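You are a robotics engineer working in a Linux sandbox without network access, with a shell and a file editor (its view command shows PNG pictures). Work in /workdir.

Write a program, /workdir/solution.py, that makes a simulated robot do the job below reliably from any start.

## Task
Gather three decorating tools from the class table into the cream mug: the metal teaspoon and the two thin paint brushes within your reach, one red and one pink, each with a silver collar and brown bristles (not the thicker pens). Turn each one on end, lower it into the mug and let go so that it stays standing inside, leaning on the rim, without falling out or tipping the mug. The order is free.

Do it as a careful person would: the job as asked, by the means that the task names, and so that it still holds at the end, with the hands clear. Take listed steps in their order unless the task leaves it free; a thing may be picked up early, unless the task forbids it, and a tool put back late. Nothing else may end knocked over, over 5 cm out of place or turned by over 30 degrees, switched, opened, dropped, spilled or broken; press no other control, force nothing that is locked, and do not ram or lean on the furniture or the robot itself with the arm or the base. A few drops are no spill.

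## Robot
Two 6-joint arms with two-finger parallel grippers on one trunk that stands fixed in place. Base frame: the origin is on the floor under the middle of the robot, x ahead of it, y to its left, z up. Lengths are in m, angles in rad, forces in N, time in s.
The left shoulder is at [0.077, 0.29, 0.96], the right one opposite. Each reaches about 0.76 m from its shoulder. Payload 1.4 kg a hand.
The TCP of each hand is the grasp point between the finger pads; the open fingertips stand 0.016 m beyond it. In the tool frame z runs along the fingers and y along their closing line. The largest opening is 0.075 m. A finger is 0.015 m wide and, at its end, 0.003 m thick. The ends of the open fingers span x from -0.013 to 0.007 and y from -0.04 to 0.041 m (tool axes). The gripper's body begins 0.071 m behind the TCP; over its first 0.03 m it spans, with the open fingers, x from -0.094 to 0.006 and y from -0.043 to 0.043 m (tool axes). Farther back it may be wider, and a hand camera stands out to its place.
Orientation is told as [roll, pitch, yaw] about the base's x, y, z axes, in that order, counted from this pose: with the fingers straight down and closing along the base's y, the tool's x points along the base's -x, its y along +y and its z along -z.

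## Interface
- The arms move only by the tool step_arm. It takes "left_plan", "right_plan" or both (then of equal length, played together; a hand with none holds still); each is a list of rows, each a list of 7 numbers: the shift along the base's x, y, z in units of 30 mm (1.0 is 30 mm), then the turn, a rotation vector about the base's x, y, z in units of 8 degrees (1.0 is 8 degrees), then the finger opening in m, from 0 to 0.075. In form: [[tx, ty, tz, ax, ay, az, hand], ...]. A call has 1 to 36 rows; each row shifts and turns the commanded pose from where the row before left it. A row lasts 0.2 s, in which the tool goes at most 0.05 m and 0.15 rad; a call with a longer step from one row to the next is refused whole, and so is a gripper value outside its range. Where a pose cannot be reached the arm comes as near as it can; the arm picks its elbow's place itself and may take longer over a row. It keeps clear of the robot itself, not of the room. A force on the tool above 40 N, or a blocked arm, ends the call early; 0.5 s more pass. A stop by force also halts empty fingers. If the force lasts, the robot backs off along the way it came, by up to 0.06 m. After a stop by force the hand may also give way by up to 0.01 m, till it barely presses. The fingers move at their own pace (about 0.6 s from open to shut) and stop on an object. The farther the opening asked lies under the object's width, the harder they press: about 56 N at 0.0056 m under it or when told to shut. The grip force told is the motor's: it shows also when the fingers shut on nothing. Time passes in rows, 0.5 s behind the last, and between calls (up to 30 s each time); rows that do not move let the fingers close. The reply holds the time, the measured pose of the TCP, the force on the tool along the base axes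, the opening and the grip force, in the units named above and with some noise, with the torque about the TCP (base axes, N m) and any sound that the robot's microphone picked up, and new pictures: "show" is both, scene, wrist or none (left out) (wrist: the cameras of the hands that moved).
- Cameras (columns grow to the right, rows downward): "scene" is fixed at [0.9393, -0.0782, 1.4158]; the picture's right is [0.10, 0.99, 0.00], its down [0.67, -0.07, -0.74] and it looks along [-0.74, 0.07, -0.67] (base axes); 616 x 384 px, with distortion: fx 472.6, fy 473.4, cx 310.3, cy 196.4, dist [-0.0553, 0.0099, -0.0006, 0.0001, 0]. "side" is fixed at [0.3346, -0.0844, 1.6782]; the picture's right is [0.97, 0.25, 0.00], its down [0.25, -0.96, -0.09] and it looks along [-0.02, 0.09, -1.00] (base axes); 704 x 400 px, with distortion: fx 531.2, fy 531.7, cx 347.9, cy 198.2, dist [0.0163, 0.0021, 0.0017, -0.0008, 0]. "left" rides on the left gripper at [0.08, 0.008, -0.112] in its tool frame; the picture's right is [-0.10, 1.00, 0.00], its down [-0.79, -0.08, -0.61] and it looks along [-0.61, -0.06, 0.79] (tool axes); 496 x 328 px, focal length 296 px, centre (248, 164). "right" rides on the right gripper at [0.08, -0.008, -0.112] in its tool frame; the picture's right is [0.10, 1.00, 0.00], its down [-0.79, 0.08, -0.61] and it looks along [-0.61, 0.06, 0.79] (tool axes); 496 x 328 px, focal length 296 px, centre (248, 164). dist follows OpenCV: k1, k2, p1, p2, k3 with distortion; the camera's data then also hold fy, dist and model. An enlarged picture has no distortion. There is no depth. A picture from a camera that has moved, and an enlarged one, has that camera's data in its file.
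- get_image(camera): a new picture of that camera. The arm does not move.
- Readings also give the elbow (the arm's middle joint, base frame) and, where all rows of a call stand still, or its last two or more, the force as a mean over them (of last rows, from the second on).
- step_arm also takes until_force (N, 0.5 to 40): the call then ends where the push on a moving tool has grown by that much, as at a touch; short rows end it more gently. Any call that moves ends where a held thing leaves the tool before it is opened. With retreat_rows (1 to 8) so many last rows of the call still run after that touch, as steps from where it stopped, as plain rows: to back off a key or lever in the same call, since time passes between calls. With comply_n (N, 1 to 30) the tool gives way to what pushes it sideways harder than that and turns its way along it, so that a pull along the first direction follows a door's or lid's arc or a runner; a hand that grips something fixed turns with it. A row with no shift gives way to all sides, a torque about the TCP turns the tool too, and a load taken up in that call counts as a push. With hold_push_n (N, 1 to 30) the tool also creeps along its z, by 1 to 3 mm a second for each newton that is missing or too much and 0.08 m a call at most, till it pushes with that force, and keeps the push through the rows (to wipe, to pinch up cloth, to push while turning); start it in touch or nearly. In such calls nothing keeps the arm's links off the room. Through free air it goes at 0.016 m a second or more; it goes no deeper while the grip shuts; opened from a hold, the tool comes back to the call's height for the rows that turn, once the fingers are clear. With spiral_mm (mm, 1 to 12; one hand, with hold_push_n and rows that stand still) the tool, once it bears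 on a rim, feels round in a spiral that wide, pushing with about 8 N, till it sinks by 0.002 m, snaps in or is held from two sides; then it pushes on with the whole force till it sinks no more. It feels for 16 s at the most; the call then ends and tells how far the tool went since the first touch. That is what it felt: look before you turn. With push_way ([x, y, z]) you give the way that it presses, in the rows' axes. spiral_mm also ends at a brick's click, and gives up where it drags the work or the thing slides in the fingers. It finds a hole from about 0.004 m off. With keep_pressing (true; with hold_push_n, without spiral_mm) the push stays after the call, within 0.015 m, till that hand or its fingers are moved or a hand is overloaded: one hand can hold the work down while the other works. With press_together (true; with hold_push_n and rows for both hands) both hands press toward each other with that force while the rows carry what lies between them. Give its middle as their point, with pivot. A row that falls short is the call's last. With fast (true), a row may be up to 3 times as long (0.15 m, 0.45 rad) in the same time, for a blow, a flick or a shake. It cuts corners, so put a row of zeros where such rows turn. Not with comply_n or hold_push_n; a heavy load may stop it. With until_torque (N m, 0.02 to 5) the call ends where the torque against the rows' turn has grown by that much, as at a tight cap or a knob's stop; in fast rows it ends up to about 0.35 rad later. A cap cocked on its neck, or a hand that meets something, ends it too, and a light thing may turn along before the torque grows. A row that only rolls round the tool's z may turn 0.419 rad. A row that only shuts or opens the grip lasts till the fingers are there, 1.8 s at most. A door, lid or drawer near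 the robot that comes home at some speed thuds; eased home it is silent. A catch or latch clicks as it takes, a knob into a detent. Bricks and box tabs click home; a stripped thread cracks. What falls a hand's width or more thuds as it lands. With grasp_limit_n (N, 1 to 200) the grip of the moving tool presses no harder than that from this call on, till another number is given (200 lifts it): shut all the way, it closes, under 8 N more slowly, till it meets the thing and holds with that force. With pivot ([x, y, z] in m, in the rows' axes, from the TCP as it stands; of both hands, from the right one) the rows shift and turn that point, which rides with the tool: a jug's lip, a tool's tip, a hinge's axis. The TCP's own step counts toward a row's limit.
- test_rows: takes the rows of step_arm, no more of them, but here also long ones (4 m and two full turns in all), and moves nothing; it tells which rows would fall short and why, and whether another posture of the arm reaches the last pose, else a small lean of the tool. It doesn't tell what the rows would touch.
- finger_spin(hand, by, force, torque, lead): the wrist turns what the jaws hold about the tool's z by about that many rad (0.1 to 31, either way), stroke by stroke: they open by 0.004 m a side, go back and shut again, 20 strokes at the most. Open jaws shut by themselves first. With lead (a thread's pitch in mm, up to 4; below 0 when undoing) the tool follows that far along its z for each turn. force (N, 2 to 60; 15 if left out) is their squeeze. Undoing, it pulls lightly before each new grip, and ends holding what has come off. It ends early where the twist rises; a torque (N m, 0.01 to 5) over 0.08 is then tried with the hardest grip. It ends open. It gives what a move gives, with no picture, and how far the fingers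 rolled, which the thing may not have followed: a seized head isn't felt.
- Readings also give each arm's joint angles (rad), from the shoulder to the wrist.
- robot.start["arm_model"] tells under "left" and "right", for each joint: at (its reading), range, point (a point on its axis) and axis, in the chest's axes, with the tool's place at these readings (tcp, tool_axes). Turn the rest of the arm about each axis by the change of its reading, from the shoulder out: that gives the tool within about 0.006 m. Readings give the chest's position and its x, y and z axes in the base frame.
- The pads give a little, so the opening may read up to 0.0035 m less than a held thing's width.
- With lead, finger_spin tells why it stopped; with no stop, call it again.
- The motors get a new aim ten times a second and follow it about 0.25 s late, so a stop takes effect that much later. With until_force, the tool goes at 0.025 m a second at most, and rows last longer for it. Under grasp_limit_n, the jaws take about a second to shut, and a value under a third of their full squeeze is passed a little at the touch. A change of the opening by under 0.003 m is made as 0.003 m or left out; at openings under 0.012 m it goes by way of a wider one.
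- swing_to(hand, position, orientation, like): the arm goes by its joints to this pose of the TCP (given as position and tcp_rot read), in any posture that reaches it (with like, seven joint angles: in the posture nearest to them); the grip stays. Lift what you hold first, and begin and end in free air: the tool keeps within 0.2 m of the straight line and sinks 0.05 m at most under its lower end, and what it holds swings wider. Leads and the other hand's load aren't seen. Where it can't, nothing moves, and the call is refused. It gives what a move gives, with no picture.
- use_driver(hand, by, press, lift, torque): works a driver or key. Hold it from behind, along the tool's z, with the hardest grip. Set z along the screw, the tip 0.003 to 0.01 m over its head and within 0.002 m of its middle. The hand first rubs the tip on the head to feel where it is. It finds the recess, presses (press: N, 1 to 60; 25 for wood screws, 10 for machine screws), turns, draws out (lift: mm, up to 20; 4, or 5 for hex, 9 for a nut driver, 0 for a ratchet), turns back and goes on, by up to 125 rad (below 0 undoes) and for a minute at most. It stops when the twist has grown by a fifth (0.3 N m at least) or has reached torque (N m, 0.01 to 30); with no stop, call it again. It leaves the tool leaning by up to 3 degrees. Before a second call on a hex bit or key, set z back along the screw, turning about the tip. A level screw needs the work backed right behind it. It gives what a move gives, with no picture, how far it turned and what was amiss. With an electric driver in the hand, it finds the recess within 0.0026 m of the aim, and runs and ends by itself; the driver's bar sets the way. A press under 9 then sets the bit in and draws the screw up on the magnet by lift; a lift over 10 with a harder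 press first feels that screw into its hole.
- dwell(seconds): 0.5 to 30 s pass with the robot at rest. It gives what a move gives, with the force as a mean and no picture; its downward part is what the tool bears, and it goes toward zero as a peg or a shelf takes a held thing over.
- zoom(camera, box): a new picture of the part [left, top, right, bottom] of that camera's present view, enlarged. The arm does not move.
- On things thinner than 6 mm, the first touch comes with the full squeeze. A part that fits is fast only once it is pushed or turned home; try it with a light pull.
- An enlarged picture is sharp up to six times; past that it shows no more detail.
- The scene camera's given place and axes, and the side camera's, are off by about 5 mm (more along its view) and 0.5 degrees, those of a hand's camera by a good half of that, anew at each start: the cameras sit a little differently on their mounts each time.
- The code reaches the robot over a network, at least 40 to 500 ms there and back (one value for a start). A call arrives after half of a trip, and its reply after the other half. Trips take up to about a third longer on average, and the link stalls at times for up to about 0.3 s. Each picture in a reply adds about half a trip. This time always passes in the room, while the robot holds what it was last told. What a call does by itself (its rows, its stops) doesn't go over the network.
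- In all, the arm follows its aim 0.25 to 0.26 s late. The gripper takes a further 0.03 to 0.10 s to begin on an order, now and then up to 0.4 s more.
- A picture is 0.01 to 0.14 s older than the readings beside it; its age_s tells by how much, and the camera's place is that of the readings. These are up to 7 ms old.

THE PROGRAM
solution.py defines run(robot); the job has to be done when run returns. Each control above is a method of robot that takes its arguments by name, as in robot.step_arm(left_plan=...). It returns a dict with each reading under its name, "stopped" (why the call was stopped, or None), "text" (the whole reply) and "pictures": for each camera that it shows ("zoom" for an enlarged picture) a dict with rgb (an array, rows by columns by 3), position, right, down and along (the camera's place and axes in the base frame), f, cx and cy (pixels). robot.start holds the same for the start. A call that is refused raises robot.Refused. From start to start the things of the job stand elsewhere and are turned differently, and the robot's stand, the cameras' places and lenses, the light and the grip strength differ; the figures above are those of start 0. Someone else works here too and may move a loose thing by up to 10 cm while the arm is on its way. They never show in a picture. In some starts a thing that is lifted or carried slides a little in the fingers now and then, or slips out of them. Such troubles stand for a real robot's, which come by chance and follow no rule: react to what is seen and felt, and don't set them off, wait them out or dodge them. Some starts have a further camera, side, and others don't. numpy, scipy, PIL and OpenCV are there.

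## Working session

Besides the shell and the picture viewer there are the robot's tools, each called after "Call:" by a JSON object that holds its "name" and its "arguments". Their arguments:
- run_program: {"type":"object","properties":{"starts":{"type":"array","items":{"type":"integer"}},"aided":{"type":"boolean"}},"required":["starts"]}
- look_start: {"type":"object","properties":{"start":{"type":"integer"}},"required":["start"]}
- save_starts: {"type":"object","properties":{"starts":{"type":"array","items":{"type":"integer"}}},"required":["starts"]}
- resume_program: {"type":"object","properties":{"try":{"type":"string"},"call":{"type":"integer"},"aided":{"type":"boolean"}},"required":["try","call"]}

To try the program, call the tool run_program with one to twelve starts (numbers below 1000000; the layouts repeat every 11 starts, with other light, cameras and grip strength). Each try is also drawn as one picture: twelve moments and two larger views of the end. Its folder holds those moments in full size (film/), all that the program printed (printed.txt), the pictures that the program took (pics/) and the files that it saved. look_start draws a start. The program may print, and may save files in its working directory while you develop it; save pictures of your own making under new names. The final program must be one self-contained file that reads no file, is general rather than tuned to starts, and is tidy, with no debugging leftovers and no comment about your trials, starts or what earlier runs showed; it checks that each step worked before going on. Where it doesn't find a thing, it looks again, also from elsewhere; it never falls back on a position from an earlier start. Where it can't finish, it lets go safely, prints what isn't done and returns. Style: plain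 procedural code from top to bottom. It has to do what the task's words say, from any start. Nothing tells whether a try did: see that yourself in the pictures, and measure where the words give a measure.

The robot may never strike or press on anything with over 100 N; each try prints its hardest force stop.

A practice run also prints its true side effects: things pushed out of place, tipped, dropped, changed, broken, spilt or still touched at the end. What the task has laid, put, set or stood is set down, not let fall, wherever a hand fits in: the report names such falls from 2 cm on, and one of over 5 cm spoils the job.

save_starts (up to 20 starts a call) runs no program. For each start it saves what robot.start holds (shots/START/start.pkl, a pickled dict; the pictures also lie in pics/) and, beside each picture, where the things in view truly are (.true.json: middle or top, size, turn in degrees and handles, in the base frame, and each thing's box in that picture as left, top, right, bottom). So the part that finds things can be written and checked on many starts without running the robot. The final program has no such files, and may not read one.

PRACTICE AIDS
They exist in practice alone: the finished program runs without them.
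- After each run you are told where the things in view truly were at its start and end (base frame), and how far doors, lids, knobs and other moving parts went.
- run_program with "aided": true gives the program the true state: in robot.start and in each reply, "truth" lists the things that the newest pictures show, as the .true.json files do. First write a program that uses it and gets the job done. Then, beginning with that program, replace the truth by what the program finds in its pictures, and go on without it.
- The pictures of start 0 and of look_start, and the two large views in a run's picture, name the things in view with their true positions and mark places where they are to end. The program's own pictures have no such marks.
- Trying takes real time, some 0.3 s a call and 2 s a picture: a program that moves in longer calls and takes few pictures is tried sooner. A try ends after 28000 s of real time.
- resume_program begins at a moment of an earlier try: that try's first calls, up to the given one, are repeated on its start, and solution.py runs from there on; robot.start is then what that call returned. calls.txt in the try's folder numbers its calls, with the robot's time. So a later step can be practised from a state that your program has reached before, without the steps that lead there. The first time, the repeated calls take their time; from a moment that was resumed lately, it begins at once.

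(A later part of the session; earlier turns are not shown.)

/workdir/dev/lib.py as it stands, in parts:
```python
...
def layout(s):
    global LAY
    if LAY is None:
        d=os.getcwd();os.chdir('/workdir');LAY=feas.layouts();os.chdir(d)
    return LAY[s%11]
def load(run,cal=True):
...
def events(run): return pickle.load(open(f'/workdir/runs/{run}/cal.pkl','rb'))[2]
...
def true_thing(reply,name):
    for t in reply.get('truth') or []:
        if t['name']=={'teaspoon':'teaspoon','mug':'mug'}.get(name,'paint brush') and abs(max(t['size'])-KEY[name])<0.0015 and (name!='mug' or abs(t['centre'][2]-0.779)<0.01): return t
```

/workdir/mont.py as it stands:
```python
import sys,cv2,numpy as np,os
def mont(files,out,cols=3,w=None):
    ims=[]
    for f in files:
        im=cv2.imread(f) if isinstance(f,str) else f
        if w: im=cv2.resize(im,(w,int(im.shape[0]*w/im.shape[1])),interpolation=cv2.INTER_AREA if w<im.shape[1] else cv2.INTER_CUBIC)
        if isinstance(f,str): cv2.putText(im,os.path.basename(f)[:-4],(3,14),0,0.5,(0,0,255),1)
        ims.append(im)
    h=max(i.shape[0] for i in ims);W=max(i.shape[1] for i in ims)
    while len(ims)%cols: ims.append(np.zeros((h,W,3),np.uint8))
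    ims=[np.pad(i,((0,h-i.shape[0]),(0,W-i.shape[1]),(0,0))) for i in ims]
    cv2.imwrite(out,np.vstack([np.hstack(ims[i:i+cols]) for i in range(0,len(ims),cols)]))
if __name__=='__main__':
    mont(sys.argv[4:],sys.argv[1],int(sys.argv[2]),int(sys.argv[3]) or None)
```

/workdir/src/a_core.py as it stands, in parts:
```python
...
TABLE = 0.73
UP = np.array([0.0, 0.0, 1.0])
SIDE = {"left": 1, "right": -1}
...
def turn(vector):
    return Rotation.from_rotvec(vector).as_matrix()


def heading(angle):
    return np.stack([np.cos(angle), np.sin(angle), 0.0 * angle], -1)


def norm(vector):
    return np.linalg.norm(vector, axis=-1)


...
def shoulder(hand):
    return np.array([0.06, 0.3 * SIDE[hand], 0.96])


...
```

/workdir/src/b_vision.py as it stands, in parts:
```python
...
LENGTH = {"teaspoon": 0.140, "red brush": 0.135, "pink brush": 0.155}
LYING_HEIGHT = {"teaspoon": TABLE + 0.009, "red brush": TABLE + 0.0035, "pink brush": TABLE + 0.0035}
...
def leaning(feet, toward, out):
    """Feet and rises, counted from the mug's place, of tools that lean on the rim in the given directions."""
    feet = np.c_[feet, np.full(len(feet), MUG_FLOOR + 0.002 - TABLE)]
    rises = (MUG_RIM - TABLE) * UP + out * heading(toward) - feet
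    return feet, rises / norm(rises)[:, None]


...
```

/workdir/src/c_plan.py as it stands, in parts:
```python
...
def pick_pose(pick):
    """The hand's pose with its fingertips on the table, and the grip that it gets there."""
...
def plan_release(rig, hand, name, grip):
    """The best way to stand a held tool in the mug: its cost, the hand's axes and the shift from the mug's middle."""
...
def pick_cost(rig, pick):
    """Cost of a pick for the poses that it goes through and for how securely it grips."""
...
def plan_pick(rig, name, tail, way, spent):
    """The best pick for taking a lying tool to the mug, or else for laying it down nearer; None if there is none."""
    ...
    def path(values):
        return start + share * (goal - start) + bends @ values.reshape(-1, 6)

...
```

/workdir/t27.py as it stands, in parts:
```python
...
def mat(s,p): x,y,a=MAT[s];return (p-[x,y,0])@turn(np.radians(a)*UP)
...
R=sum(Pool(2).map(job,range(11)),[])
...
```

Call:
{"name": "run_program", "arguments": {"starts": [29,30,31,32,33,34,35,36], "aided": true}}

```text
start 29: the program ran to its end; ended at 262 s after 166 calls; force stops 0; side effects: none; picture: runs/013_start29/film.png
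truly, at the start (base frame, m): paint brush middle [0.556, 0.253, 0.733], turned 173.0 degrees; desk mug top [0.525, -0.045, 0.739], turned -106.0 degrees; paint brush middle [0.531, 0.138, 0.733], turned 44.0 degrees; teaspoon middle [0.564, -0.322, 0.738], turned -79.0 degrees; mug middle [0.52, -0.062, 0.779], turned -106.0 degrees; work mat middle [0.583, -0.126, 0.731], turned 0.0 degrees; white paper sheet middle [0.579, 0.428, 0.73], its own corners [[0.487, 0.298, 0.73], [0.677, 0.303, 0.73], [0.671, 0.558, 0.73], [0.481, 0.553, 0.73]], 100% lying open; wooden rolling pin middle [0.585, 0.634, 0.743], turned 4.0 degrees
truly, at the end (base frame, m): paint brush middle [0.511, -0.049, 0.803], turned -141.0 degrees; desk mug top [0.525, -0.045, 0.739], turned -106.0 degrees; paint brush middle [0.527, -0.055, 0.794], turned 134.0 degrees; teaspoon middle [0.543, -0.056, 0.802], turned 151.0 degrees
truly, parts that move: cupcake box lid turns from 0 (shut) to 125 (open) degrees: -0 at the start, -0 to -0 on the way, -0 at the end; plain cupcake box lid turns from 0 (shut) to 125 (open) degrees: 143.2 at the start, 143.2 to 143.2 on the way, 143.2 at the end
teas r handle t31 r0 h0.44 n0.51 o7.2 m1 held0.52 d4 o7.2 m0 held0.48 d7 o7.2 m0 m0 T2:0.25
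red  r tail t31 r0 h0.79 n0.80 o3.0 m1 held0.96 d8 o3.0 m0 held0.91 d1 o3.0 m0 m1 T2:0.19 R2:0.47
The teaspoon and both brushes stand in the mug.
pink l collar t24 r0 h0.80 n0.78 o4.2 m1 held0.74 d7 o4.2 m0 held0.86 d2 o4.2 m1 m1 T1:0.13 R1:0.19 P1:0.46
cpu 57.7

start 30: the program ran to its end; ended at 303 s after 183 calls; force stops 0; side effects: none; picture: runs/013_start30/film.png
truly, at the start (base frame, m): paint brush middle [0.262, 0.193, 0.733], turned 60.0 degrees; desk mug top [0.417, -0.061, 0.739], turned 134.0 degrees; paint brush middle [0.37, 0.17, 0.733], turned -177.0 degrees; teaspoon middle [0.575, -0.1, 0.739], turned 65.0 degrees; mug middle [0.405, -0.048, 0.779], turned 134.0 degrees; dusting pouch middle [0.335, 0.353, 0.78], turned 125.0 degrees; fluted pastry cutter middle [0.391, 0.312, 0.748], turned 45.0 degrees; cornflour pot middle [0.335, 0.353, 0.749], turned 45.0 degrees; work mat middle [0.537, -0.066, 0.731], turned 45.0 degrees; large round pastry cutter middle [0.469, 0.266, 0.745], turned 45.0 degrees; white paper sheet middle [0.142, 0.323, 0.73], its own corners [[0.17, 0.166, 0.73], [0.3, 0.304, 0.73], [0.115, 0.48, 0.73], [-0.015, 0.342, 0.73]], 100% lying open; plain cupcake middle [0.257, 0.462, 0.763], turned -68.0 degrees; buttercream tub lid middle [0.467, 0.424, 0.772], turned 145.0 degrees; cupcake box lid middle [0.266, 0.518, 0.793], turned to -0.0 degrees (shut 0.0, open 125.0); buttercream tub middle [0.467, 0.424, 0.751], turned 145.0 degrees; glass ramekin middle [0.557, 0.303, 0.749], turned 45.0 degrees
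truly, at the end (base frame, m): paint brush middle [0.431, -0.063, 0.803], turned 0.0 degrees; desk mug top [0.418, -0.061, 0.739], turned 134.0 degrees; paint brush middle [0.44, -0.061, 0.801], turned -153.0 degrees; teaspoon middle [0.409, -0.04, 0.803], turned -60.0 degrees; cupcake box lid middle [0.266, 0.518, 0.793], turned to -0.0 degrees (shut 0.0, open 125.0); plain cupcake middle [0.259, 0.574, 0.763], turned -145.0 degrees; plain cupcake middle [0.202, 0.519, 0.763], turned 138.0 degrees; cupcake box middle [0.258, 0.518, 0.765], turned 44.0 degrees; plain cupcake middle [0.314, 0.517, 0.763], turned 9.0 degrees; plain cupcake middle [0.257, 0.462, 0.763], turned -68.0 degrees; large mint fondant bag middle [0.011, 0.677, 0.74], turned 135.0 degrees; dusting pouch middle [0.335, 0.354, 0.78], turned 125.0 degrees; wooden rolling pin middle [0.001, 0.473, 0.743], turned 49.0 degrees; gel pen middle [0.463, 0.605, 0.735], turned 37.0 degrees; bottle photo prop middle [0.306, 0.82, 0.732], turned 41.0 degrees; cornflour pot middle [0.335, 0.354, 0.749], turned 45.0 degrees
truly, parts that move: cupcake box lid turns from 0 (shut) to 125 (open) degrees: -0 at the start, -0 to -0 on the way, -0 at the end
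teas r handle t31 r0 h0.51 n0.32 o6.7 m5 held0.37 d4 o6.7 m1 held0.25 d2 o6.7 m1 m0 T2:0.23
The red brush: it no longer lay where it had been seen.
red  l tail t-10 r0 h0.92 n0.05 h0.00
red  l tail t-10 r0 h0.91 n0.47 o2.9 m0 held0.75 d11 o2.9 m1 held0.72 d2 o2.9 m1 m1 T2:0.22 R2:0.53
The teaspoon and both brushes stand in the mug.
pink l collar t-10 r8 h0.76 n0.47 o3.6 m0 held0.58 d13 o3.6 m0 held0.58 d3 o3.6 m0 m0 T2:0.20 R2:0.33 P2:0.44
cpu 55.7

start 31: the program ran to its end; ended at 326 s after 215 calls; force stops 0; side effects: none; picture: runs/013_start31/film.png
truly, at the start (base frame, m): paint brush middle [0.492, 0.172, 0.733], turned -28.0 degrees; desk mug top [0.521, -0.108, 0.739], turned 3.0 degrees; paint brush middle [0.585, 0.023, 0.733], turned -161.0 degrees; teaspoon middle [0.627, -0.235, 0.739], turned 88.0 degrees; mug middle [0.539, -0.107, 0.779], turned 3.0 degrees; white paper sheet middle [0.579, 0.378, 0.73], its own corners [[0.487, 0.248, 0.73], [0.677, 0.253, 0.73], [0.671, 0.508, 0.73], [0.481, 0.503, 0.73]], 100% lying open; work mat middle [0.583, -0.176, 0.731], turned 0.0 degrees; dusting pouch middle [0.737, 0.263, 0.78], turned 80.0 degrees; fluted pastry cutter middle [0.747, 0.194, 0.748], turned 0.0 degrees; cornflour pot middle [0.737, 0.263, 0.749], turned 0.0 degrees; large round pastry cutter middle [0.77, 0.107, 0.745], turned 0.0 degrees
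truly, at the end (base frame, m): paint brush middle [0.528, -0.093, 0.802], turned -127.0 degrees; desk mug top [0.523, -0.107, 0.739], turned 3.0 degrees; paint brush middle [0.528, -0.114, 0.795], turned -76.0 degrees; teaspoon middle [0.545, -0.118, 0.805], turned -26.0 degrees
truly, parts that move: cupcake box lid turns from 0 (shut) to 125 (open) degrees: -0 at the start, -0 to -0 on the way, -0 at the end; plain cupcake box lid turns from 0 (shut) to 125 (open) degrees: 143.2 at the start, 143.2 to 143.2 on the way, 143.2 at the end
The teaspoon: it had to be laid down nearer first.
teas r neck t10 r14 h0.41 n0.52 o4.8
teas r bowl t24 r0 h0.47 n0.34 o26.4 m1 held0.32 d17 o26.4 m0 held0.30 d2 o26.4 m0 m1 T2:0.30
red  r collar t31 r-8 h0.79 n0.73 o4.0 m1 held0.87 d2 o4.0 m0 held0.86 d2 o4.0 m1 m1 T2:0.19 R2:0.36
The pink brush: it no longer lay where it had been seen.
pink l tail t17 r0 h0.69 n0.17 h0.03
The teaspoon and both brushes stand in the mug.
pink l tail t17 r0 h0.73 n0.69 o2.8 m0 held0.68 d1 o2.8 m1 held0.69 d2 o2.8 m1 m0 T2:0.24 R2:0.29 P2:0.43
cpu 66.2

start 32: the program ran to its end; ended at 264 s after 166 calls; force stops 0; side effects: none; picture: runs/013_start32/film.png
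truly, at the start (base frame, m): paint brush middle [0.412, 0.157, 0.733], turned 178.0 degrees; desk mug top [0.376, -0.188, 0.739], turned 118.0 degrees; paint brush middle [0.424, -0.008, 0.733], turned 32.0 degrees; teaspoon middle [0.485, -0.291, 0.739], turned 84.0 degrees; mug middle [0.368, -0.172, 0.779], turned 118.0 degrees; work mat middle [0.433, -0.226, 0.731], turned 0.0 degrees; wooden rolling pin middle [0.56, -0.229, 0.743], turned 80.0 degrees; wooden rolling pin middle [0.435, 0.534, 0.743], turned 4.0 degrees; white paper sheet middle [0.429, 0.328, 0.73], its own corners [[0.337, 0.198, 0.73], [0.527, 0.203, 0.73], [0.521, 0.458, 0.73], [0.331, 0.453, 0.73]], 100% lying open; dusting pouch middle [0.644, -0.128, 0.774], turned 40.0 degrees; yellow fondant bag middle [0.647, -0.269, 0.74], turned 2.0 degrees; mobile phone middle [0.406, 0.612, 0.734], turned 4.0 degrees; cornflour pot middle [0.644, -0.128, 0.749], turned 0.0 degrees; plain cupcake middle [0.61, 0.424, 0.763], turned 93.0 degrees; plain cupcake middle [0.608, 0.345, 0.763], turned -113.0 degrees; large round pastry cutter middle [0.62, 0.057, 0.745], turned 0.0 degrees
truly, at the end (base frame, m): paint brush middle [0.368, -0.176, 0.804], turned 92.0 degrees; paint brush middle [0.384, -0.18, 0.795], turned -85.0 degrees; teaspoon middle [0.376, -0.163, 0.805], turned -87.0 degrees; mobile phone middle [0.406, 0.612, 0.734], turned 4.0 degrees; wooden rolling pin middle [0.435, 0.534, 0.743], turned 4.0 degrees; mobile phone middle [0.399, 0.752, 0.734], turned -1.0 degrees
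truly, parts that move: plain cupcake box lid turns from 0 (shut) to 125 (open) degrees: 143.2 at the start, 143.2 to 143.2 on the way, 143.2 at the end; cupcake box lid turns from 0 (shut) to 125 (open) degrees: -0 at the start, -0 to -0 on the way, -0 at the end
teas r handle t31 r0 h0.64 n0.40 o7.0 m7 held0.58 d2 o7.0 m1 held0.25 d2 o7.0 m1 m2 T2:0.17
red  r tail t24 r6 h0.72 n0.66 o3.1 m1 held0.94 d7 o3.1 m0 held0.85 d1 o3.1 m0 m1 T2:0.20 R2:0.58
The teaspoon and both brushes stand in the mug.
pink r collar t10 r8 h0.88 n0.89 o4.2 m1 held0.77 d5 o4.2 m0 held0.81 d3 o4.2 m1 m1 T2:0.17 R2:0.57 P2:0.59
cpu 56.2

start 33: the program ran to its end; ended at 272 s after 153 calls; force stops 0; side effects: none; picture: runs/013_start33/film.png
truly, at the start (base frame, m): paint brush middle [0.29, 0.136, 0.733], turned 59.0 degrees; desk mug top [0.428, -0.025, 0.739], turned 20.0 degrees; paint brush middle [0.397, 0.128, 0.733], turned 47.0 degrees; teaspoon middle [0.532, -0.138, 0.739], turned 7.0 degrees; mug middle [0.445, -0.019, 0.779], turned 20.0 degrees; dusting pouch middle [0.335, 0.353, 0.78], turned 125.0 degrees; fluted pastry cutter middle [0.391, 0.312, 0.748], turned 45.0 degrees; cornflour pot middle [0.335, 0.353, 0.749], turned 45.0 degrees; large round pastry cutter middle [0.469, 0.266, 0.745], turned 45.0 degrees; work mat middle [0.537, -0.066, 0.731], turned 45.0 degrees; white paper sheet middle [0.142, 0.323, 0.73], its own corners [[0.17, 0.166, 0.73], [0.3, 0.304, 0.73], [0.115, 0.48, 0.73], [-0.015, 0.342, 0.73]], 100% lying open; plain cupcake middle [0.257, 0.462, 0.763], turned -68.0 degrees; buttercream tub lid middle [0.467, 0.424, 0.772], turned 145.0 degrees; glass ramekin middle [0.557, 0.303, 0.749], turned 45.0 degrees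; buttercream tub middle [0.467, 0.424, 0.751], turned 145.0 degrees; dusting pouch middle [0.617, 0.152, 0.774], turned 85.0 degrees
truly, at the end (base frame, m): paint brush middle [0.418, -0.038, 0.804], turned -89.0 degrees; desk mug top [0.428, -0.024, 0.739], turned 21.0 degrees; paint brush middle [0.436, -0.024, 0.794], turned -7.0 degrees; teaspoon middle [0.45, -0.035, 0.804], turned 145.0 degrees; cupcake box lid middle [0.266, 0.518, 0.793], turned to -0.0 degrees (shut 0.0, open 125.0); plain cupcake middle [0.259, 0.574, 0.763], turned -145.0 degrees; plain cupcake middle [0.202, 0.519, 0.763], turned 138.0 degrees; cupcake box middle [0.258, 0.518, 0.765], turned 44.0 degrees; plain cupcake middle [0.314, 0.517, 0.763], turned 9.0 degrees; plain cupcake middle [0.257, 0.462, 0.763], turned -68.0 degrees; large mint fondant bag middle [0.011, 0.677, 0.74], turned 135.0 degrees; dusting pouch middle [0.335, 0.353, 0.78], turned 125.0 degrees; wooden rolling pin middle [0.001, 0.473, 0.743], turned 49.0 degrees; gel pen middle [0.463, 0.605, 0.735], turned 37.0 degrees
truly, parts that move: cupcake box lid turns from 0 (shut) to 125 (open) degrees: -0 at the start, -0 to -0 on the way, -0 at the end
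teas r handle t31 r1 h0.56 n0.45 o6.8 m2 held0.57 d5 o6.8 m0 held0.35 d4 o6.8 m1 m1 T2:0.19
red  l collar t-10 r0 h0.87 n0.58 o4.0 m1 held0.63 d11 o4.0 m1 held0.62 d6 o4.0 m1 m0 T2:0.15 R2:0.38
The pink brush: it no longer lay where it had been seen.
pink l collar t17 r-4 h0.91 n0.15 h0.00
The teaspoon and both brushes stand in the mug.
pink l collar t17 r0 h0.89 n0.82 o4.0 m2 held0.87 d3 o4.0 m0 held0.80 d5 o4.0 m1 m2 T2:0.15 R2:0.41 P2:0.57
cpu 49.6

start 34: the program ran to its end; ended at 249 s after 139 calls; force stops 0; side effects: none; picture: runs/013_start34/film.png
truly, at the start (base frame, m): paint brush middle [0.306, 0.213, 0.733], turned 8.0 degrees; desk mug top [0.346, -0.034, 0.738], turned 122.0 degrees; paint brush middle [0.409, 0.127, 0.733], turned -107.0 degrees; teaspoon middle [0.517, -0.127, 0.739], turned 119.0 degrees; mug middle [0.335, -0.018, 0.778], turned 122.0 degrees; dusting pouch middle [0.335, 0.353, 0.78], turned 125.0 degrees; fluted pastry cutter middle [0.391, 0.312, 0.748], turned 45.0 degrees; cornflour pot middle [0.335, 0.353, 0.749], turned 45.0 degrees; large round pastry cutter middle [0.469, 0.267, 0.745], turned 45.0 degrees; work mat middle [0.537, -0.066, 0.731], turned 45.0 degrees; buttercream tub lid middle [0.467, 0.425, 0.772], turned 145.0 degrees; white paper sheet middle [0.142, 0.323, 0.73], its own corners [[0.17, 0.166, 0.73], [0.3, 0.304, 0.73], [0.115, 0.48, 0.73], [-0.016, 0.342, 0.73]], 100% lying open; plain cupcake middle [0.257, 0.462, 0.763], turned -68.0 degrees; buttercream tub middle [0.467, 0.425, 0.751], turned 145.0 degrees; glass ramekin middle [0.557, 0.304, 0.749], turned 45.0 degrees; cupcake box lid middle [0.266, 0.518, 0.793], turned to -0.0 degrees (shut 0.0, open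 125.0)
truly, at the end (base frame, m): paint brush middle [0.355, -0.041, 0.802], turned -38.0 degrees; desk mug top [0.346, -0.034, 0.738], turned 122.0 degrees; paint brush middle [0.36, -0.029, 0.798], turned -155.0 degrees; teaspoon middle [0.335, -0.009, 0.803], turned 132.0 degrees; cupcake box lid middle [0.266, 0.518, 0.793], turned to -0.0 degrees (shut 0.0, open 125.0); plain cupcake middle [0.259, 0.574, 0.763], turned -145.0 degrees; plain cupcake middle [0.202, 0.519, 0.763], turned 138.0 degrees; cupcake box middle [0.258, 0.518, 0.765], turned 44.0 degrees; plain cupcake middle [0.314, 0.517, 0.763], turned 9.0 degrees; plain cupcake middle [0.257, 0.462, 0.763], turned -68.0 degrees; large mint fondant bag middle [0.011, 0.677, 0.74], turned 135.0 degrees; wooden rolling pin middle [0.001, 0.473, 0.743], turned 49.0 degrees; dusting pouch middle [0.335, 0.353, 0.78], turned 125.0 degrees
truly, parts that move: cupcake box lid turns from 0 (shut) to 125 (open) degrees: -0 at the start, -0 to -0 on the way, -0 at the end
teas r bowl t24 r0 h0.80 n0.80 o27.3 m2 held0.32 d7 o27.3 m0 held0.29 d7 o27.3 m0 m4 T2:0.24
red  l tail t31 r0 h0.71 n0.71 o3.0 m1 held0.83 d9 o3.0 m2 held0.76 d2 o3.0 m0 m1 T2:0.21 R2:0.56
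The teaspoon and both brushes stand in the mug.
pink l collar t-10 r0 h0.84 n0.53 o4.1 m0 held0.62 d6 o4.1 m0 held0.49 d5 o4.1 m0 m0 T2:0.20 R2:0.51 P2:0.50
cpu 48.4

start 35: the program ran to its end; ended at 262 s after 183 calls; force stops 0; side effects: none; picture: runs/013_start35/film.png
truly, at the start (base frame, m): paint brush middle [0.64, 0.14, 0.733], turned 89.0 degrees; desk mug top [0.448, 0.021, 0.739], turned -45.0 degrees; paint brush middle [0.535, 0.17, 0.733], turned -156.0 degrees; teaspoon middle [0.346, -0.149, 0.739], turned -173.0 degrees; mug middle [0.461, 0.009, 0.779], turned -45.0 degrees; work mat middle [0.429, -0.113, 0.731], turned -45.0 degrees; wooden rolling pin middle [0.517, -0.204, 0.743], turned 35.0 degrees
truly, at the end (base frame, m): paint brush middle [0.446, 0.038, 0.802], turned 107.0 degrees; desk mug top [0.449, 0.024, 0.739], turned -45.0 degrees; paint brush middle [0.442, 0.018, 0.795], turned -110.0 degrees; teaspoon middle [0.473, 0.015, 0.805], turned -18.0 degrees; plain cupcake box lid middle [0.376, -0.577, 0.862], turned to 143.2 degrees (shut 0.0, open 125.0); plain cupcake middle [0.349, -0.768, 0.763], turned 109.0 degrees; plain cupcake box middle [0.387, -0.727, 0.765], turned 2.0 degrees; plain cupcake middle [0.425, -0.687, 0.763], turned 32.0 degrees
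truly, parts that move: plain cupcake box lid turns from 0 (shut) to 125 (open) degrees: 143.2 at the start, 143.2 to 143.2 on the way, 143.2 at the end; cupcake box lid turns from 0 (shut) to 125 (open) degrees: -0 at the start, -0 to -0 on the way, -0 at the end
The teaspoon: it no longer lay where it had been seen.
teas r handle t-10 r0 h0.65 n0.07 h0.04
teas r bowl t24 r2 h0.68 n0.60 o27.3 m3 held0.29 d10 o27.3 m0 held0.28 d4 o27.3 m0 m2 T2:0.23
red  l collar t24 r0 h0.79 n0.70 o4.1 m0 held0.91 d4 o4.1 m1 held0.92 d1 o4.1 m0 m2 T2:0.13 R2:0.43
The teaspoon and both brushes stand in the mug.
pink l collar t24 r16 h0.77 n0.78 o3.8 m0 held0.85 d4 o3.8 m0 held0.62 d9 o3.8 m1 m1 T2:0.10 R2:0.31 P2:0.51
cpu 67.3

start 36: the program ran to its end; ended at 258 s after 156 calls; force stops 0; side effects: none; picture: runs/013_start36/film.png
truly, at the start (base frame, m): paint brush middle [0.515, 0.319, 0.733], turned 16.0 degrees; desk mug top [0.504, 0.002, 0.739], turned -91.0 degrees; paint brush middle [0.522, 0.15, 0.733], turned -166.0 degrees; teaspoon middle [0.581, -0.177, 0.739], turned -172.0 degrees; mug middle [0.504, -0.016, 0.779], turned -91.0 degrees; white paper sheet middle [0.579, 0.478, 0.73], its own corners [[0.487, 0.348, 0.73], [0.677, 0.353, 0.73], [0.671, 0.608, 0.73], [0.481, 0.603, 0.73]], 100% lying open; wooden rolling pin middle [0.585, 0.684, 0.743], turned 4.0 degrees; mobile phone middle [0.556, 0.762, 0.734], turned 4.0 degrees; work mat middle [0.583, -0.076, 0.731], turned 0.0 degrees
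truly, at the end (base frame, m): paint brush middle [0.504, -0.012, 0.803], turned 109.0 degrees; desk mug top [0.504, 0.002, 0.739], turned -91.0 degrees; paint brush middle [0.513, 0.001, 0.795], turned 23.0 degrees; teaspoon middle [0.526, -0.008, 0.805], turned -26.0 degrees
truly, parts that move: cupcake box lid turns from 0 (shut) to 125 (open) degrees: -0 at the start, -0 to -0 on the way, -0 at the end; plain cupcake box lid turns from 0 (shut) to 125 (open) degrees: 143.2 at the start, 143.2 to 143.2 on the way, 143.2 at the end
teas r bowl t24 r0 h0.49 n0.42 o26.3 m0 held0.43 d7 o26.3 m0 held0.36 d2 o26.3 m1 m2 T2:0.34
red  l collar t31 r0 h0.82 n0.82 o4.1 m1 held0.94 d4 o4.1 m0 held0.94 d2 o4.1 m0 m1 T2:0.23 R2:0.40
The teaspoon and both brushes stand in the mug.
pink l tail t17 r0 h0.81 n0.73 o2.8 m0 held0.85 d8 o2.8 m1 held0.85 d2 o2.8 m1 m1 T2:0.22 R2:0.33 P2:0.39
cpu 59.8
```

View /workdir/runs/013_start35/film.png

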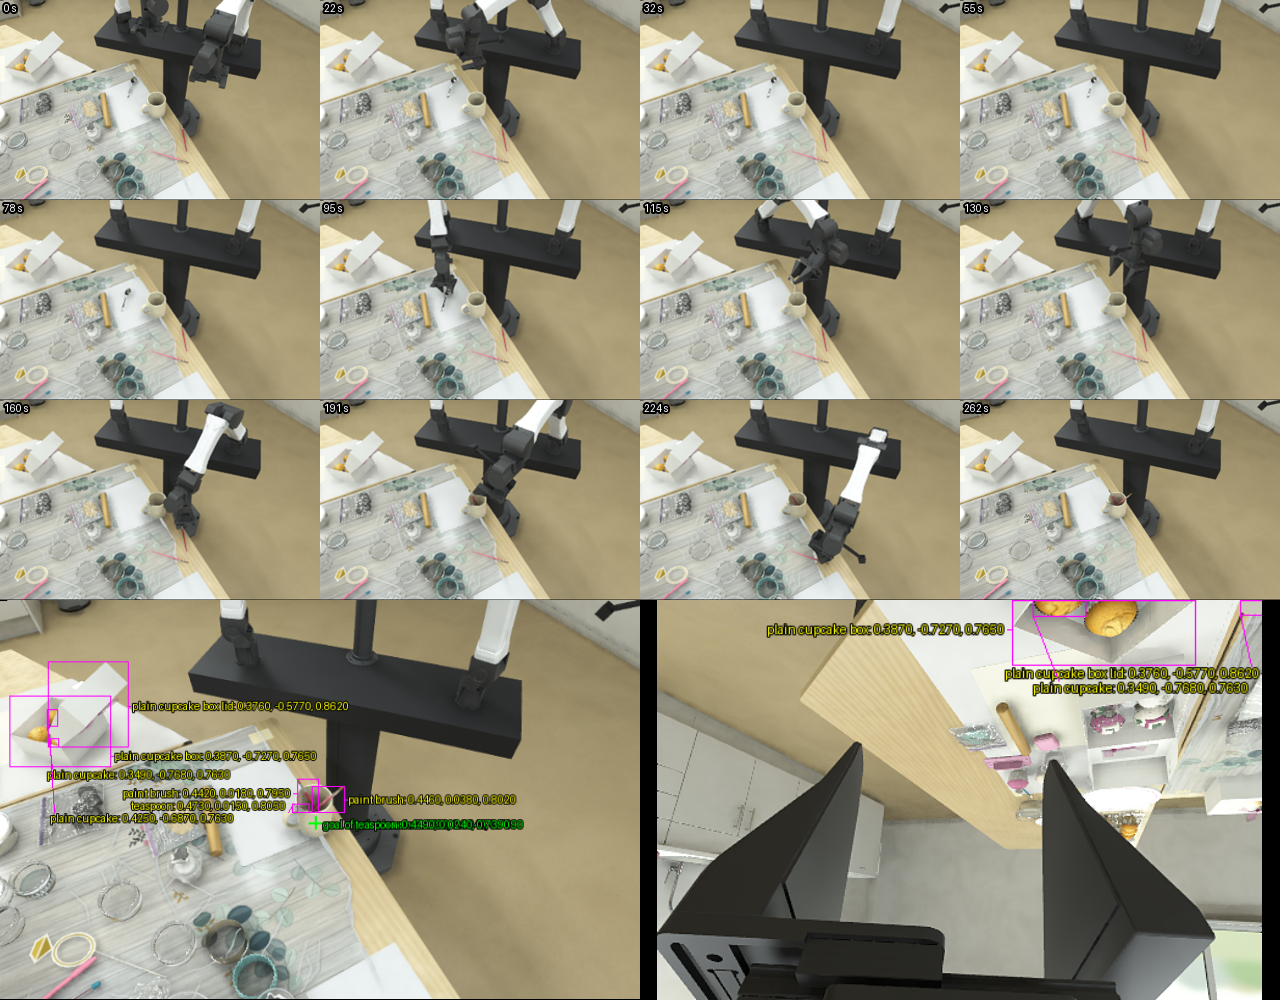

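```bash
cd /workdir; ls runs/013_start35 runs/013_start35/film; cat runs/013_start35/printed.txt | head -30
```

```text
runs/013_start35:
cal.pkl
calls.txt
film
film.png
log.pkl
pics
printed.txt
solution.py

runs/013_start35/film:
00_0s.png
01_22s.png
02_32s.png
03_55s.png
04_78s.png
05_95s.png
06_115s.png
07_130s.png
08_160s.png
09_191s.png
10_224s.png
11_262s.png
The teaspoon: it no longer lay where it had been seen.
teas r handle t-10 r0 h0.65 n0.07 h0.04
teas r bowl t24 r2 h0.68 n0.60 o27.3 m3 held0.29 d10 o27.3 m0 held0.28 d4 o27.3 m0 m2 T2:0.23
red  l collar t24 r0 h0.79 n0.70 o4.1 m0 held0.91 d4 o4.1 m1 held0.92 d1 o4.1 m0 m2 T2:0.13 R2:0.43
The teaspoon and both brushes stand in the mug.
pink l collar t24 r16 h0.77 n0.78 o3.8 m0 held0.85 d4 o3.8 m0 held0.62 d9 o3.8 m1 m1 T2:0.10 R2:0.31 P2:0.51
cpu 67.3
```

```bash
cd /workdir && cat > t31.py <<'EOF'
exec(open('dev/lib.py').read())
def job(run):
    log=pickle.load(open(f'runs/{run}/log.pkl','rb'));E=[e for e in events(run) if e['tag']=='watch'];out=[];cur=None
    for e in E:
        r=log[e['call']][2];t=true_thing(r,e['name']);m=true_thing(r,'mug')
        if cur is None or cur[0]!=e['name']: cur=[e['name'],[]];out.append(cur)
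        if t is None or m is None: cur[1].append(None);continue
        mc=np.array(m['centre'])-0.019*heading(np.radians(m['yaw']))
        cur[1].append((1000*(t['foot_top_z'][0]-0.739),1000*norm((np.array(t['centre'])-mc)[:2]),1000*(t['foot_top_z'][1]-t['foot_top_z'][0])))
    return run,out
from multiprocessing import Pool
runs=sorted(os.path.basename(p) for a in sys.argv[1:] for p in glob.glob('runs/%s*'%a))
for run,out in Pool(2).map(job,runs):
    print(run[4:],' | '.join(n[:4]+' '+' '.join('-' if x is None else '%.0f/%.0f'%x[:2] for x in w) for n,w in out))
EOF
python3 t31.py 010 012 013; python3 - <<'EOF'
import pickle
log=pickle.load(open('/workdir/runs/013_start35/log.pkl','rb'))
for t in log[-3][2]['truth']:
    if t['name'] in('teaspoon','paint brush','mug'): print(t)
EOF
```

```text
start20 red  109/10 96/10 56/9 11/6 | pink 141/31 168/32 90/33 59/29 6/24
start21 teas 111/11 90/16 52/13 4/7 | red  149/1 98/1 57/0 5/5 | pink 147/7 139/15 96/13 44/13 5/12
start22 teas 109/11 103/25 60/24 10/16 | red  154/9 92/13 53/12 9/8 | pink 146/2 90/4 50/4 5/7
start23 teas 120/20 94/16 51/13 4/8 | red  131/21 95/26 53/19 6/13 | pink 135/23 93/25 53/19 4/15
start20 teas 116/23 93/27 54/30 5/21 | red  157/4 107/7 57/7 6/8 | pink 143/27 102/27 54/21 10/12
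start24 teas 107/14 101/27 59/21 12/14 | red  162/2 99/8 56/9 9/9 | pink 166/4 102/5 59/7 11/8
start25 teas 120/16 117/16 103/16 50/11 3/5 | red  154/12 149/11 100/10 51/10 7/8 | pink 146/19 145/13 92/13 50/10 -1/8
start26 teas 118/12 94/13 49/12 1/7 | red  156/4 159/17 97/18 51/15 4/13 | pink 145/5 87/3 47/2 1/3
start27 teas 117/14 80/16 34/12 -2/7 | red  158/4 98/9 58/7 15/6 | pink 147/9 101/3 57/1 8/3
start28 teas 107/18 94/15 49/10 2/5 | red  156/1 98/4 55/3 7/9 | pink 157/14 96/8 56/11 8/10
start29 teas 114/19 105/19 45/11 0/6 | red  165/2 99/1 53/1 0/5 | pink 148/14 106/15 50/14 3/16
start30 teas 120/14 93/19 51/16 3/9 | red  151/18 89/25 54/24 3/16 | pink 146/12 94/15 51/11 5/8
start31 teas 118/21 96/5 54/6 10/6 | red  152/15 102/12 53/12 7/12 | pink 151/26 94/27 51/24 7/16
start32 teas 122/8 100/12 54/13 6/11 | red  174/8 100/8 56/6 8/9 | pink 166/30 99/25 56/20 9/18
start33 teas 115/18 93/13 48/13 4/12 | red  154/3 98/2 57/4 11/2 | pink 155/7 95/11 42/14 0/14
start34 teas 128/11 103/16 63/15 18/13 | red  150/14 95/17 47/16 2/16 | pink 154/13 91/17 50/16 5/14
start35 teas 109/21 97/13 52/11 6/9 | red  153/10 101/12 52/12 9/9 | pink 150/10 97/9 49/7 7/15
start36 teas 120/18 99/12 55/8 5/7 | red  153/7 108/6 54/7 8/8 | pink 143/6 99/7 49/8 4/10
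{'name': 'paint brush', 'centre': [0.446, 0.038, 0.802], 'size': [0.156, 0.007, 0.007], 'yaw': 107.0, 'tilt': 125, 'foot_top_z': [0.736, 0.868]}
{'name': 'paint brush', 'centre': [0.442, 0.018, 0.795], 'size': [0.136, 0.007, 0.007], 'yaw': -110.0, 'tilt': 53, 'foot_top_z': [0.738, 0.851]}
{'name': 'teaspoon', 'centre': [0.473, 0.015, 0.805], 'size': [0.14, 0.029, 0.014], 'yaw': -18.0, 'tilt': 59, 'foot_top_z': [0.741, 0.868], 'handles': [[0.463, 0.018, 0.788]]}
```

```bash
cd /workdir && cat t27.py; sed -n 1,30p feas.py; python3 - <<'EOF'
exec(open('dev/lib.py').read())
import json
for s in range(11):
    L=layout(s);mat=None
    for f in glob.glob(f'shots/{s}/pics/*.true.json')+glob.glob(f'shots/{s}/*.true.json'):
        d=json.load(open(f));d=d if isinstance(d,list) else d.get('things',d)
        for t in d:
            if t['name']=='work mat': mat=t
    c=np.array(mat['centre']);R=turn(-np.radians(mat['yaw'])*UP)
    print(s,'mat',c[:2],mat['yaw'],'robot in mat',(R@-c)[:2],' '.join('%s %s %4.0f'%(k,(R@(L[k][0]-c))[:2],np.degrees(np.arctan2(*(R@L[k][1])[1::-1])) if np.ndim(L[k][1]) else L[k][1]) for k in('mug','spoon','red','pink')))
EOF
```

```text
exec(open('dev/lib.py').read())
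from multiprocessing import Pool
cv2.setNumThreads(1)
K={'teaspoon':'spoon','red brush':'red','pink brush':'pink'}
MAT={0:(.537,-.066,45),1:(.537,-.066,45),4:(.537,-.066,45),8:(.537,-.066,45),5:(.607,-.065,45),2:(.429,-.113,-45),3:(.583,-.076,0),6:(.483,-.176,0),7:(.583,-.126,0),9:(.583,-.176,0),10:(.433,-.226,0)}
def mat(s,p): x,y,a=MAT[s];return (p-[x,y,0])@turn(np.radians(a)*UP)
def job(s):
    rig=load('006_start%d'%s)[0];out=[];rng=np.random.default_rng(s)
    L=layout(s);rig['mug']=np.r_[L['mug'][0][:2],TABLE]
    for name,k in K.items():
      n=0
      while n<N:
        c,u,ln=L[k];c=c+rng.uniform(0.06,0.1)*heading(np.array(rng.uniform(0,6.3)))*(n>0);u=turn(UP*rng.uniform(-SP,SP)*(n>0))@u
        tail=np.r_[(c-u*ln/2)[:2],LYING_HEIGHT[name]];pts=tail+np.linspace(0,ln,8)[:,None]*u;m=mat(s,pts)
        if n and(m[:,0].mean()<-0.1 or m[:,0].max()>0.11+0.02*(k!='spoon') or m[:,1].min()<-0.29 or norm((pts-rig['mug'])[:,:2]).min()<0.05): continue
        n+=1;t=time.time();p=plan_pick(rig,name,tail,u,[]);t=time.time()-t;r=min(norm((c-shoulder(h))[:2]) for h in SIDE);dm=norm((pts-rig['mug'])[:,:2]).min()
        tag=f'L{s} {k} r{r:.2f} mug{dm:.3f}'
        if p is None: out.append(('none',tag,t));continue
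        if 'laid' in p:
            q=plan_pick(rig,name,p['laid']['tail'],p['laid']['way'],[])
            out.append(('shift' if q and 'laid' not in q else 'shift-bad',tag+f" roll{np.degrees(p['roll']):.0f} c{pick_cost(rig,p):.1f} to{mat(s,p['laid']['tail']+ln/2*p['laid']['way'])[:2].round(2)}",t));continue
        c1=pick_cost(rig,p);c2=plan_release(rig,p['hand'],name,pick_pose(p)[2])[0]
        out.append(('direct' if c1+c2<8 else 'costly',tag+f' {c1:.1f} {c2:.1f}',t))
    return out
N=int(sys.argv[1]);SP=float(sys.argv[2])
R=sum(Pool(2).map(job,range(11)),[])
import collections;print(collections.Counter(r[0] for r in R),'max t',max(r[2] for r in R))
for r in R:
    if r[0]!='direct': print(r[0],r[1])
import pickle,numpy as np,json,glob,sys
from kin import *
def layouts():
    out=[]
    for s in range(11):
        T={}
        for f in glob.glob(f'shots/{s}/pics/*.true.json'):
            for t in json.load(open(f))['things']:
                if t['name'] in('paint brush','teaspoon','mug'): T[{0.136:'red',0.156:'pink',0.14:'spoon',0.116:'mug'}[t['size'][0]]]=t
        L={}
        for k,t in T.items():
            a=np.radians(t['yaw']);u=np.array([np.cos(a),np.sin(a),0]);c=np.array(t['centre'])
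            L[k]=(c-0.019*u,u) if k=='mug' else (c,u,t['size'][0])
        out.append(L)
    return out
def ok(q,j4=78,j6=112): return (q[...,2]>24)&(abs(q[...,3])<j4)&(abs(q[...,4]-90)<78)&(abs(q[...,5])<j6)&(q[...,1]<110)
pts=[]
for x,z in[(0.006,z) for z in(0.016,0,-0.015,-0.03,-0.045)]+[(-0.006,0.016),(-0.014,0.008),(-0.022,0),(-0.032,-0.01),(-0.042,-0.02),(-0.051,-0.03),(-0.07,-0.044),(-0.097,-0.051)]:
    t=np.interp(z,[-0.043,-0.009,0.016],[0.027,0.007,0.003])
    pts+=[(x,y,z) for y in(-0.009-t,0,0.009+t)]
pts+=[(x,y,z) for x in(-0.097,-0.06,-0.03,0.006) for y in(-0.046,0,0.046) for z in(-0.056,-0.085)]
pts+=[(0.088,0,-0.108),(0.103,0,-0.123),(0.05,0,-0.12),(0.073,0,-0.123)]
pts=np.array(pts)
def clear(P,R,mug):
    X=P[:,None]+np.einsum('nij,kj->nki',R,pts)
    r=np.hypot(X[...,0]-mug[0],X[...,1]-mug[1])-0.039;h=X[...,2]-0.827
    return np.where((r>0)&(h>0),np.hypot(r,h),np.maximum(r,h)).min(1),X[...,2].min(1)
def release(side,mug,th,s,ell,amax):
    t=np.radians(th);u=s*np.array([-np.cos(t),0,np.sin(t)]);G=np.array([0.006 if th>0 else -0.006,0,0.016])+0.0035*np.array([-np.sin(t),0,-np.cos(t)])
    dirs=[(0,0)]+[(a,p) for a in(8,16,22,28) if a<=amax for p in range(0,360,20)]
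0 mat [ 0.537 -0.066] 45.0 robot in mat [-0.333  0.426] mug [-0.049  0.106]  -25 spoon [-0.054 -0.047]  -38 red [0.038 0.236]    2 pink [-0.032  0.317]   14
1 mat [ 0.537 -0.066] 45.0 robot in mat [-0.333  0.426] mug [-0.113  0.158]   77 spoon [-0.057 -0.029]   74 red [0.046 0.227] -152 pink [0.034 0.361]  -38
2 mat [ 0.429 -0.113] -45.0 robot in mat [-0.383 -0.223] mug [-0.083  0.109]    0 spoon [-0.033 -0.084] -128 red [-0.125  0.275] -111 pink [-0.03   0.328]  134
3 mat [ 0.583 -0.076] 0.0 robot in mat [-0.583  0.076] mug [-0.079  0.079]  -91 spoon [-0.002 -0.101] -172 red [-0.061  0.226] -166 pink [-0.068  0.395]   16
4 mat [ 0.537 -0.066] 45.0 robot in mat [-0.333  0.426] mug [-0.062  0.094]   25 spoon [-0.064 -0.044] -111 red [-0.019  0.214]    6 pink [0.03  0.368]  -32Traceback (most recent call last):
  File "<stdin>", line 9, in <module>
TypeError: 'NoneType' object is not subscriptable
```

```bash
cd /workdir && python3 - <<'EOF'
exec(open('dev/lib.py').read())
MAT={0:(.537,-.066,45),1:(.537,-.066,45),4:(.537,-.066,45),8:(.537,-.066,45),5:(.607,-.065,45),2:(.429,-.113,-45),3:(.583,-.076,0),6:(.483,-.176,0),7:(.583,-.126,0),9:(.583,-.176,0),10:(.433,-.226,0)}
for s in range(11):
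    L=layout(s);c=np.r_[MAT[s][:2],0];R=turn(-np.radians(MAT[s][2])*UP)
    print(s,MAT[s][2],'robot',(R@-c)[:2],' '.join('%s %s %4.0f r%.2f'%(k,(R@(L[k][0]-c))[:2],np.degrees(np.arctan2(*(R@L[k][1])[1::-1])),min(norm((L[k][0]-shoulder(h))[:2]) for h in SIDE)) for k in('mug','spoon','red','pink')))
EOF
```

```text
0 45 robot [-0.333  0.426] mug [-0.049  0.106]  -25 r0.46 spoon [-0.054 -0.047]  -38 r0.50 red [0.038 0.236]    2 r0.38 pink [-0.032  0.317]   14 r0.28
1 45 robot [-0.333  0.426] mug [-0.113  0.158]   77 r0.39 spoon [-0.057 -0.029]   74 r0.49 red [0.046 0.227] -152 r0.39 pink [0.034 0.361]  -38 r0.26
2 -45 robot [-0.383 -0.223] mug [-0.083  0.109]    0 r0.48 spoon [-0.033 -0.084] -128 r0.32 red [-0.125  0.275] -111 r0.49 pink [-0.03   0.328]  134 r0.60
3 0 robot [-0.583  0.076] mug [-0.079  0.079]  -91 r0.53 spoon [-0.002 -0.101] -172 r0.54 red [-0.061  0.226] -166 r0.49 pink [-0.068  0.395]   16 r0.46
4 45 robot [-0.333  0.426] mug [-0.062  0.094]   25 r0.45 spoon [-0.064 -0.044] -111 r0.49 red [-0.019  0.214]    6 r0.39 pink [0.03  0.368]  -32 r0.25
5 45 robot [-0.383  0.475] mug [-0.016  0.09 ] -163 r0.55 spoon [-0.03  -0.085]  140 r0.61 red [0.076 0.264] -115 r0.43 pink [-0.018  0.361]   11 r0.30
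6 0 robot [-0.483  0.176] mug [-0.028  0.014]  146 r0.42 spoon [-0.029 -0.095]  164 r0.40 red [0.044 0.21 ]   40 r0.54 pink [-0.013  0.354]   14 r0.43
7 0 robot [-0.583  0.126] mug [-0.058  0.082] -106 r0.53 spoon [-0.019 -0.196]  -79 r0.50 red [-0.052  0.264]   44 r0.50 pink [-0.027  0.379]  173 r0.50
8 45 robot [-0.333  0.426] mug [-0.081  0.087]   89 r0.43 spoon [ 0.003 -0.051]   20 r0.55 red [0.049 0.285]  138 r0.34 pink [-0.011  0.378]   15 r0.23
9 0 robot [-0.583  0.176] mug [-0.063  0.068]    3 r0.50 spoon [ 0.044 -0.059]   88 r0.57 red [0.002 0.199] -161 r0.59 pink [-0.091  0.348]  -28 r0.45
10 0 robot [-0.433  0.226] mug [-0.056  0.037]  118 r0.34 spoon [ 0.052 -0.065]   84 r0.43 red [-0.009  0.218]   32 r0.47 pink [-0.021  0.383]  178 r0.38
```

```bash
cd /workdir && cat > t32.py <<'EOF'
exec(open('dev/lib.py').read())
from multiprocessing import Pool
cv2.setNumThreads(1)
MAT={0:(.537,-.066,45),1:(.537,-.066,45),4:(.537,-.066,45),8:(.537,-.066,45),5:(.607,-.065,45),2:(.429,-.113,-45),3:(.583,-.076,0),6:(.483,-.176,0),7:(.583,-.126,0),9:(.583,-.176,0),10:(.433,-.226,0)}
BOX={'mug':(-.12,-.01,0.0,.17),'teaspoon':(-.07,.06,-.2,-.02),'red brush':(-.13,.08,.19,.29),'pink brush':(-.09,.04,.3,.4)}
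def job(s):
    rig=load('006_start%d'%s)[0];out=[];rng=np.random.default_rng(s+100*SEED);x,y,a=MAT[s]
    def draw(k):
        while True:
            b=BOX[k];p=turn(np.radians(a)*UP)@[rng.uniform(*b[:2]),rng.uniform(*b[2:]),0]+[x,y,TABLE]
            if min(norm((p-shoulder(h))[:2]) for h in SIDE)<RMAX: return p
    for i in range(N):
        rig['mug']=draw('mug');rig['standing']={}
        for name in LENGTH:
            while True:
                c=draw(name);u=heading(np.array(rng.uniform(0,6.3)));ln=LENGTH[name];tail=np.r_[(c-u*ln/2)[:2],LYING_HEIGHT[name]]
                dm=norm((tail+np.linspace(0,ln,8)[:,None]*u-rig['mug'])[:,:2]).min()
                if dm>0.06: break
            t=time.time();p=plan_pick(rig,name,tail,u,[]);t=time.time()-t;r=min(norm((c-shoulder(h))[:2]) for h in SIDE)
            tag=f'L{s} {name[:4]} r{r:.2f} mugr{min(norm((rig["mug"]-shoulder(h))[:2]) for h in SIDE):.2f} dm{dm:.3f}'
            case=(s,name,tail,u,rig['mug'],dict(rig['standing']))
            if p is None: out.append(('none',tag,t,case));continue
            kind='direct'
            if 'laid' in p:
                tag+=f" roll{np.degrees(p['roll']):.0f} c{pick_cost(rig,p):.1f}";p=plan_pick(rig,name,p['laid']['tail'],p['laid']['way'],[]);kind='shift'
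                if not p or 'laid' in p: out.append(('shift-bad',tag,t,case));continue
            g=pick_pose(p)[2];c1=pick_cost(rig,p);c2,axes,_=plan_release(rig,p['hand'],name,g)
            out.append((kind if c1+c2<8 else 'costly',tag+f' {p["hold"]} {c1:.1f} {c2:.1f}',t,case))
            rs=axes@g['rise'];toward=np.arctan2(rs[1:2],rs[:1])+rng.normal(0,0.8);f,rr=leaning(-0.03*heading(toward)[:,:2],toward,0.031)
            rig['standing'][name]={'foot':f[0],'rise':rr[0],'by_head':p['by_head']}
    return out
N=int(sys.argv[1]);SEED=int(sys.argv[2]);RMAX=float(sys.argv[3])
R=sum(Pool(2).map(job,range(11),1),[]);pickle.dump(R,open('dev/t32.pkl','wb'))
import collections;print(collections.Counter(r[0] for r in R),'max t',max(r[2] for r in R))
for r in R:
    if r[0]!='direct': print(r[0],r[1])
EOF
time python3 t32.py 10 0 0.64
```

```text
Counter({'direct': 298, 'shift': 21, 'costly': 11}) max t 1.9608209133148193
shift L0 teas r0.61 mugr0.48 dm0.133 roll21 c1.0 bowl 1.6 0.3
costly L0 pink r0.20 mugr0.43 dm0.181 tail 8.6 1.4
shift L0 teas r0.60 mugr0.46 dm0.239 roll-21 c0.9 bowl 1.1 0.5
costly L0 red  r0.33 mugr0.46 dm0.098 tail 16.5 1.9
costly L0 pink r0.21 mugr0.46 dm0.217 collar 8.2 1.4
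shift L0 teas r0.60 mugr0.43 dm0.299 roll-21 c0.9 handle 0.6 0.6
shift L1 teas r0.62 mugr0.45 dm0.233 roll-21 c1.2 handle 0.6 0.4
shift L1 teas r0.50 mugr0.44 dm0.113 roll0 c0.0 bowl 1.6 0.2
costly L1 red  r0.38 mugr0.42 dm0.088 tail 1.8 8.6
shift L2 pink r0.63 mugr0.39 dm0.299 roll27 c2.5 collar 0.6 1.9
shift L3 red  r0.53 mugr0.51 dm0.120 roll-16 c1.3 collar 0.6 1.5
shift L3 teas r0.56 mugr0.52 dm0.073 roll21 c4.0 bowl 1.1 0.5
shift L3 red  r0.60 mugr0.52 dm0.233 roll16 c1.3 tail 1.1 2.1
shift L4 teas r0.60 mugr0.49 dm0.166 roll-21 c0.9 bowl 1.6 0.2
shift L4 teas r0.63 mugr0.44 dm0.158 roll21 c2.2 bowl 1.1 0.5
shift L4 red  r0.37 mugr0.42 dm0.069 roll-27 c18.1 collar 0.6 1.5
shift L4 red  r0.32 mugr0.46 dm0.075 roll-11 c0.9 collar 0.1 2.1
costly L4 pink r0.22 mugr0.45 dm0.259 collar 7.3 1.6
costly L4 pink r0.21 mugr0.41 dm0.167 collar 6.3 1.7
shift L5 teas r0.63 mugr0.50 dm0.159 roll-21 c1.3 bowl 1.6 0.2
costly L5 teas r0.58 mugr0.55 dm0.083 bowl 8.1 0.5
shift L5 teas r0.59 mugr0.45 dm0.129 roll21 c1.0 bowl 1.1 0.5
shift L5 teas r0.62 mugr0.48 dm0.213 roll21 c1.2 handle 2.5 0.4
costly L5 teas r0.62 mugr0.55 dm0.091 handle 13.8 0.4
costly L5 teas r0.60 mugr0.49 dm0.081 handle 20.9 0.2
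shift L7 teas r0.59 mugr0.45 dm0.131 roll14 c0.8 bowl 1.1 0.5
shift L8 red  r0.37 mugr0.46 dm0.095 roll-22 c7.4 collar 0.6 1.5
shift L8 red  r0.38 mugr0.51 dm0.138 roll0 c2.0 tail 1.1 1.7
shift L8 teas r0.60 mugr0.40 dm0.271 roll-21 c0.9 handle 0.6 0.4
costly L8 pink r0.28 mugr0.43 dm0.088 tail 6.7 2.6
shift L8 teas r0.61 mugr0.44 dm0.249 roll-21 c0.9 handle 0.7 0.4
costly L8 pink r0.22 mugr0.44 dm0.146 tail 7.7 1.8
real	1m36.826s
user	3m3.711s
sys	0m1.841s
```

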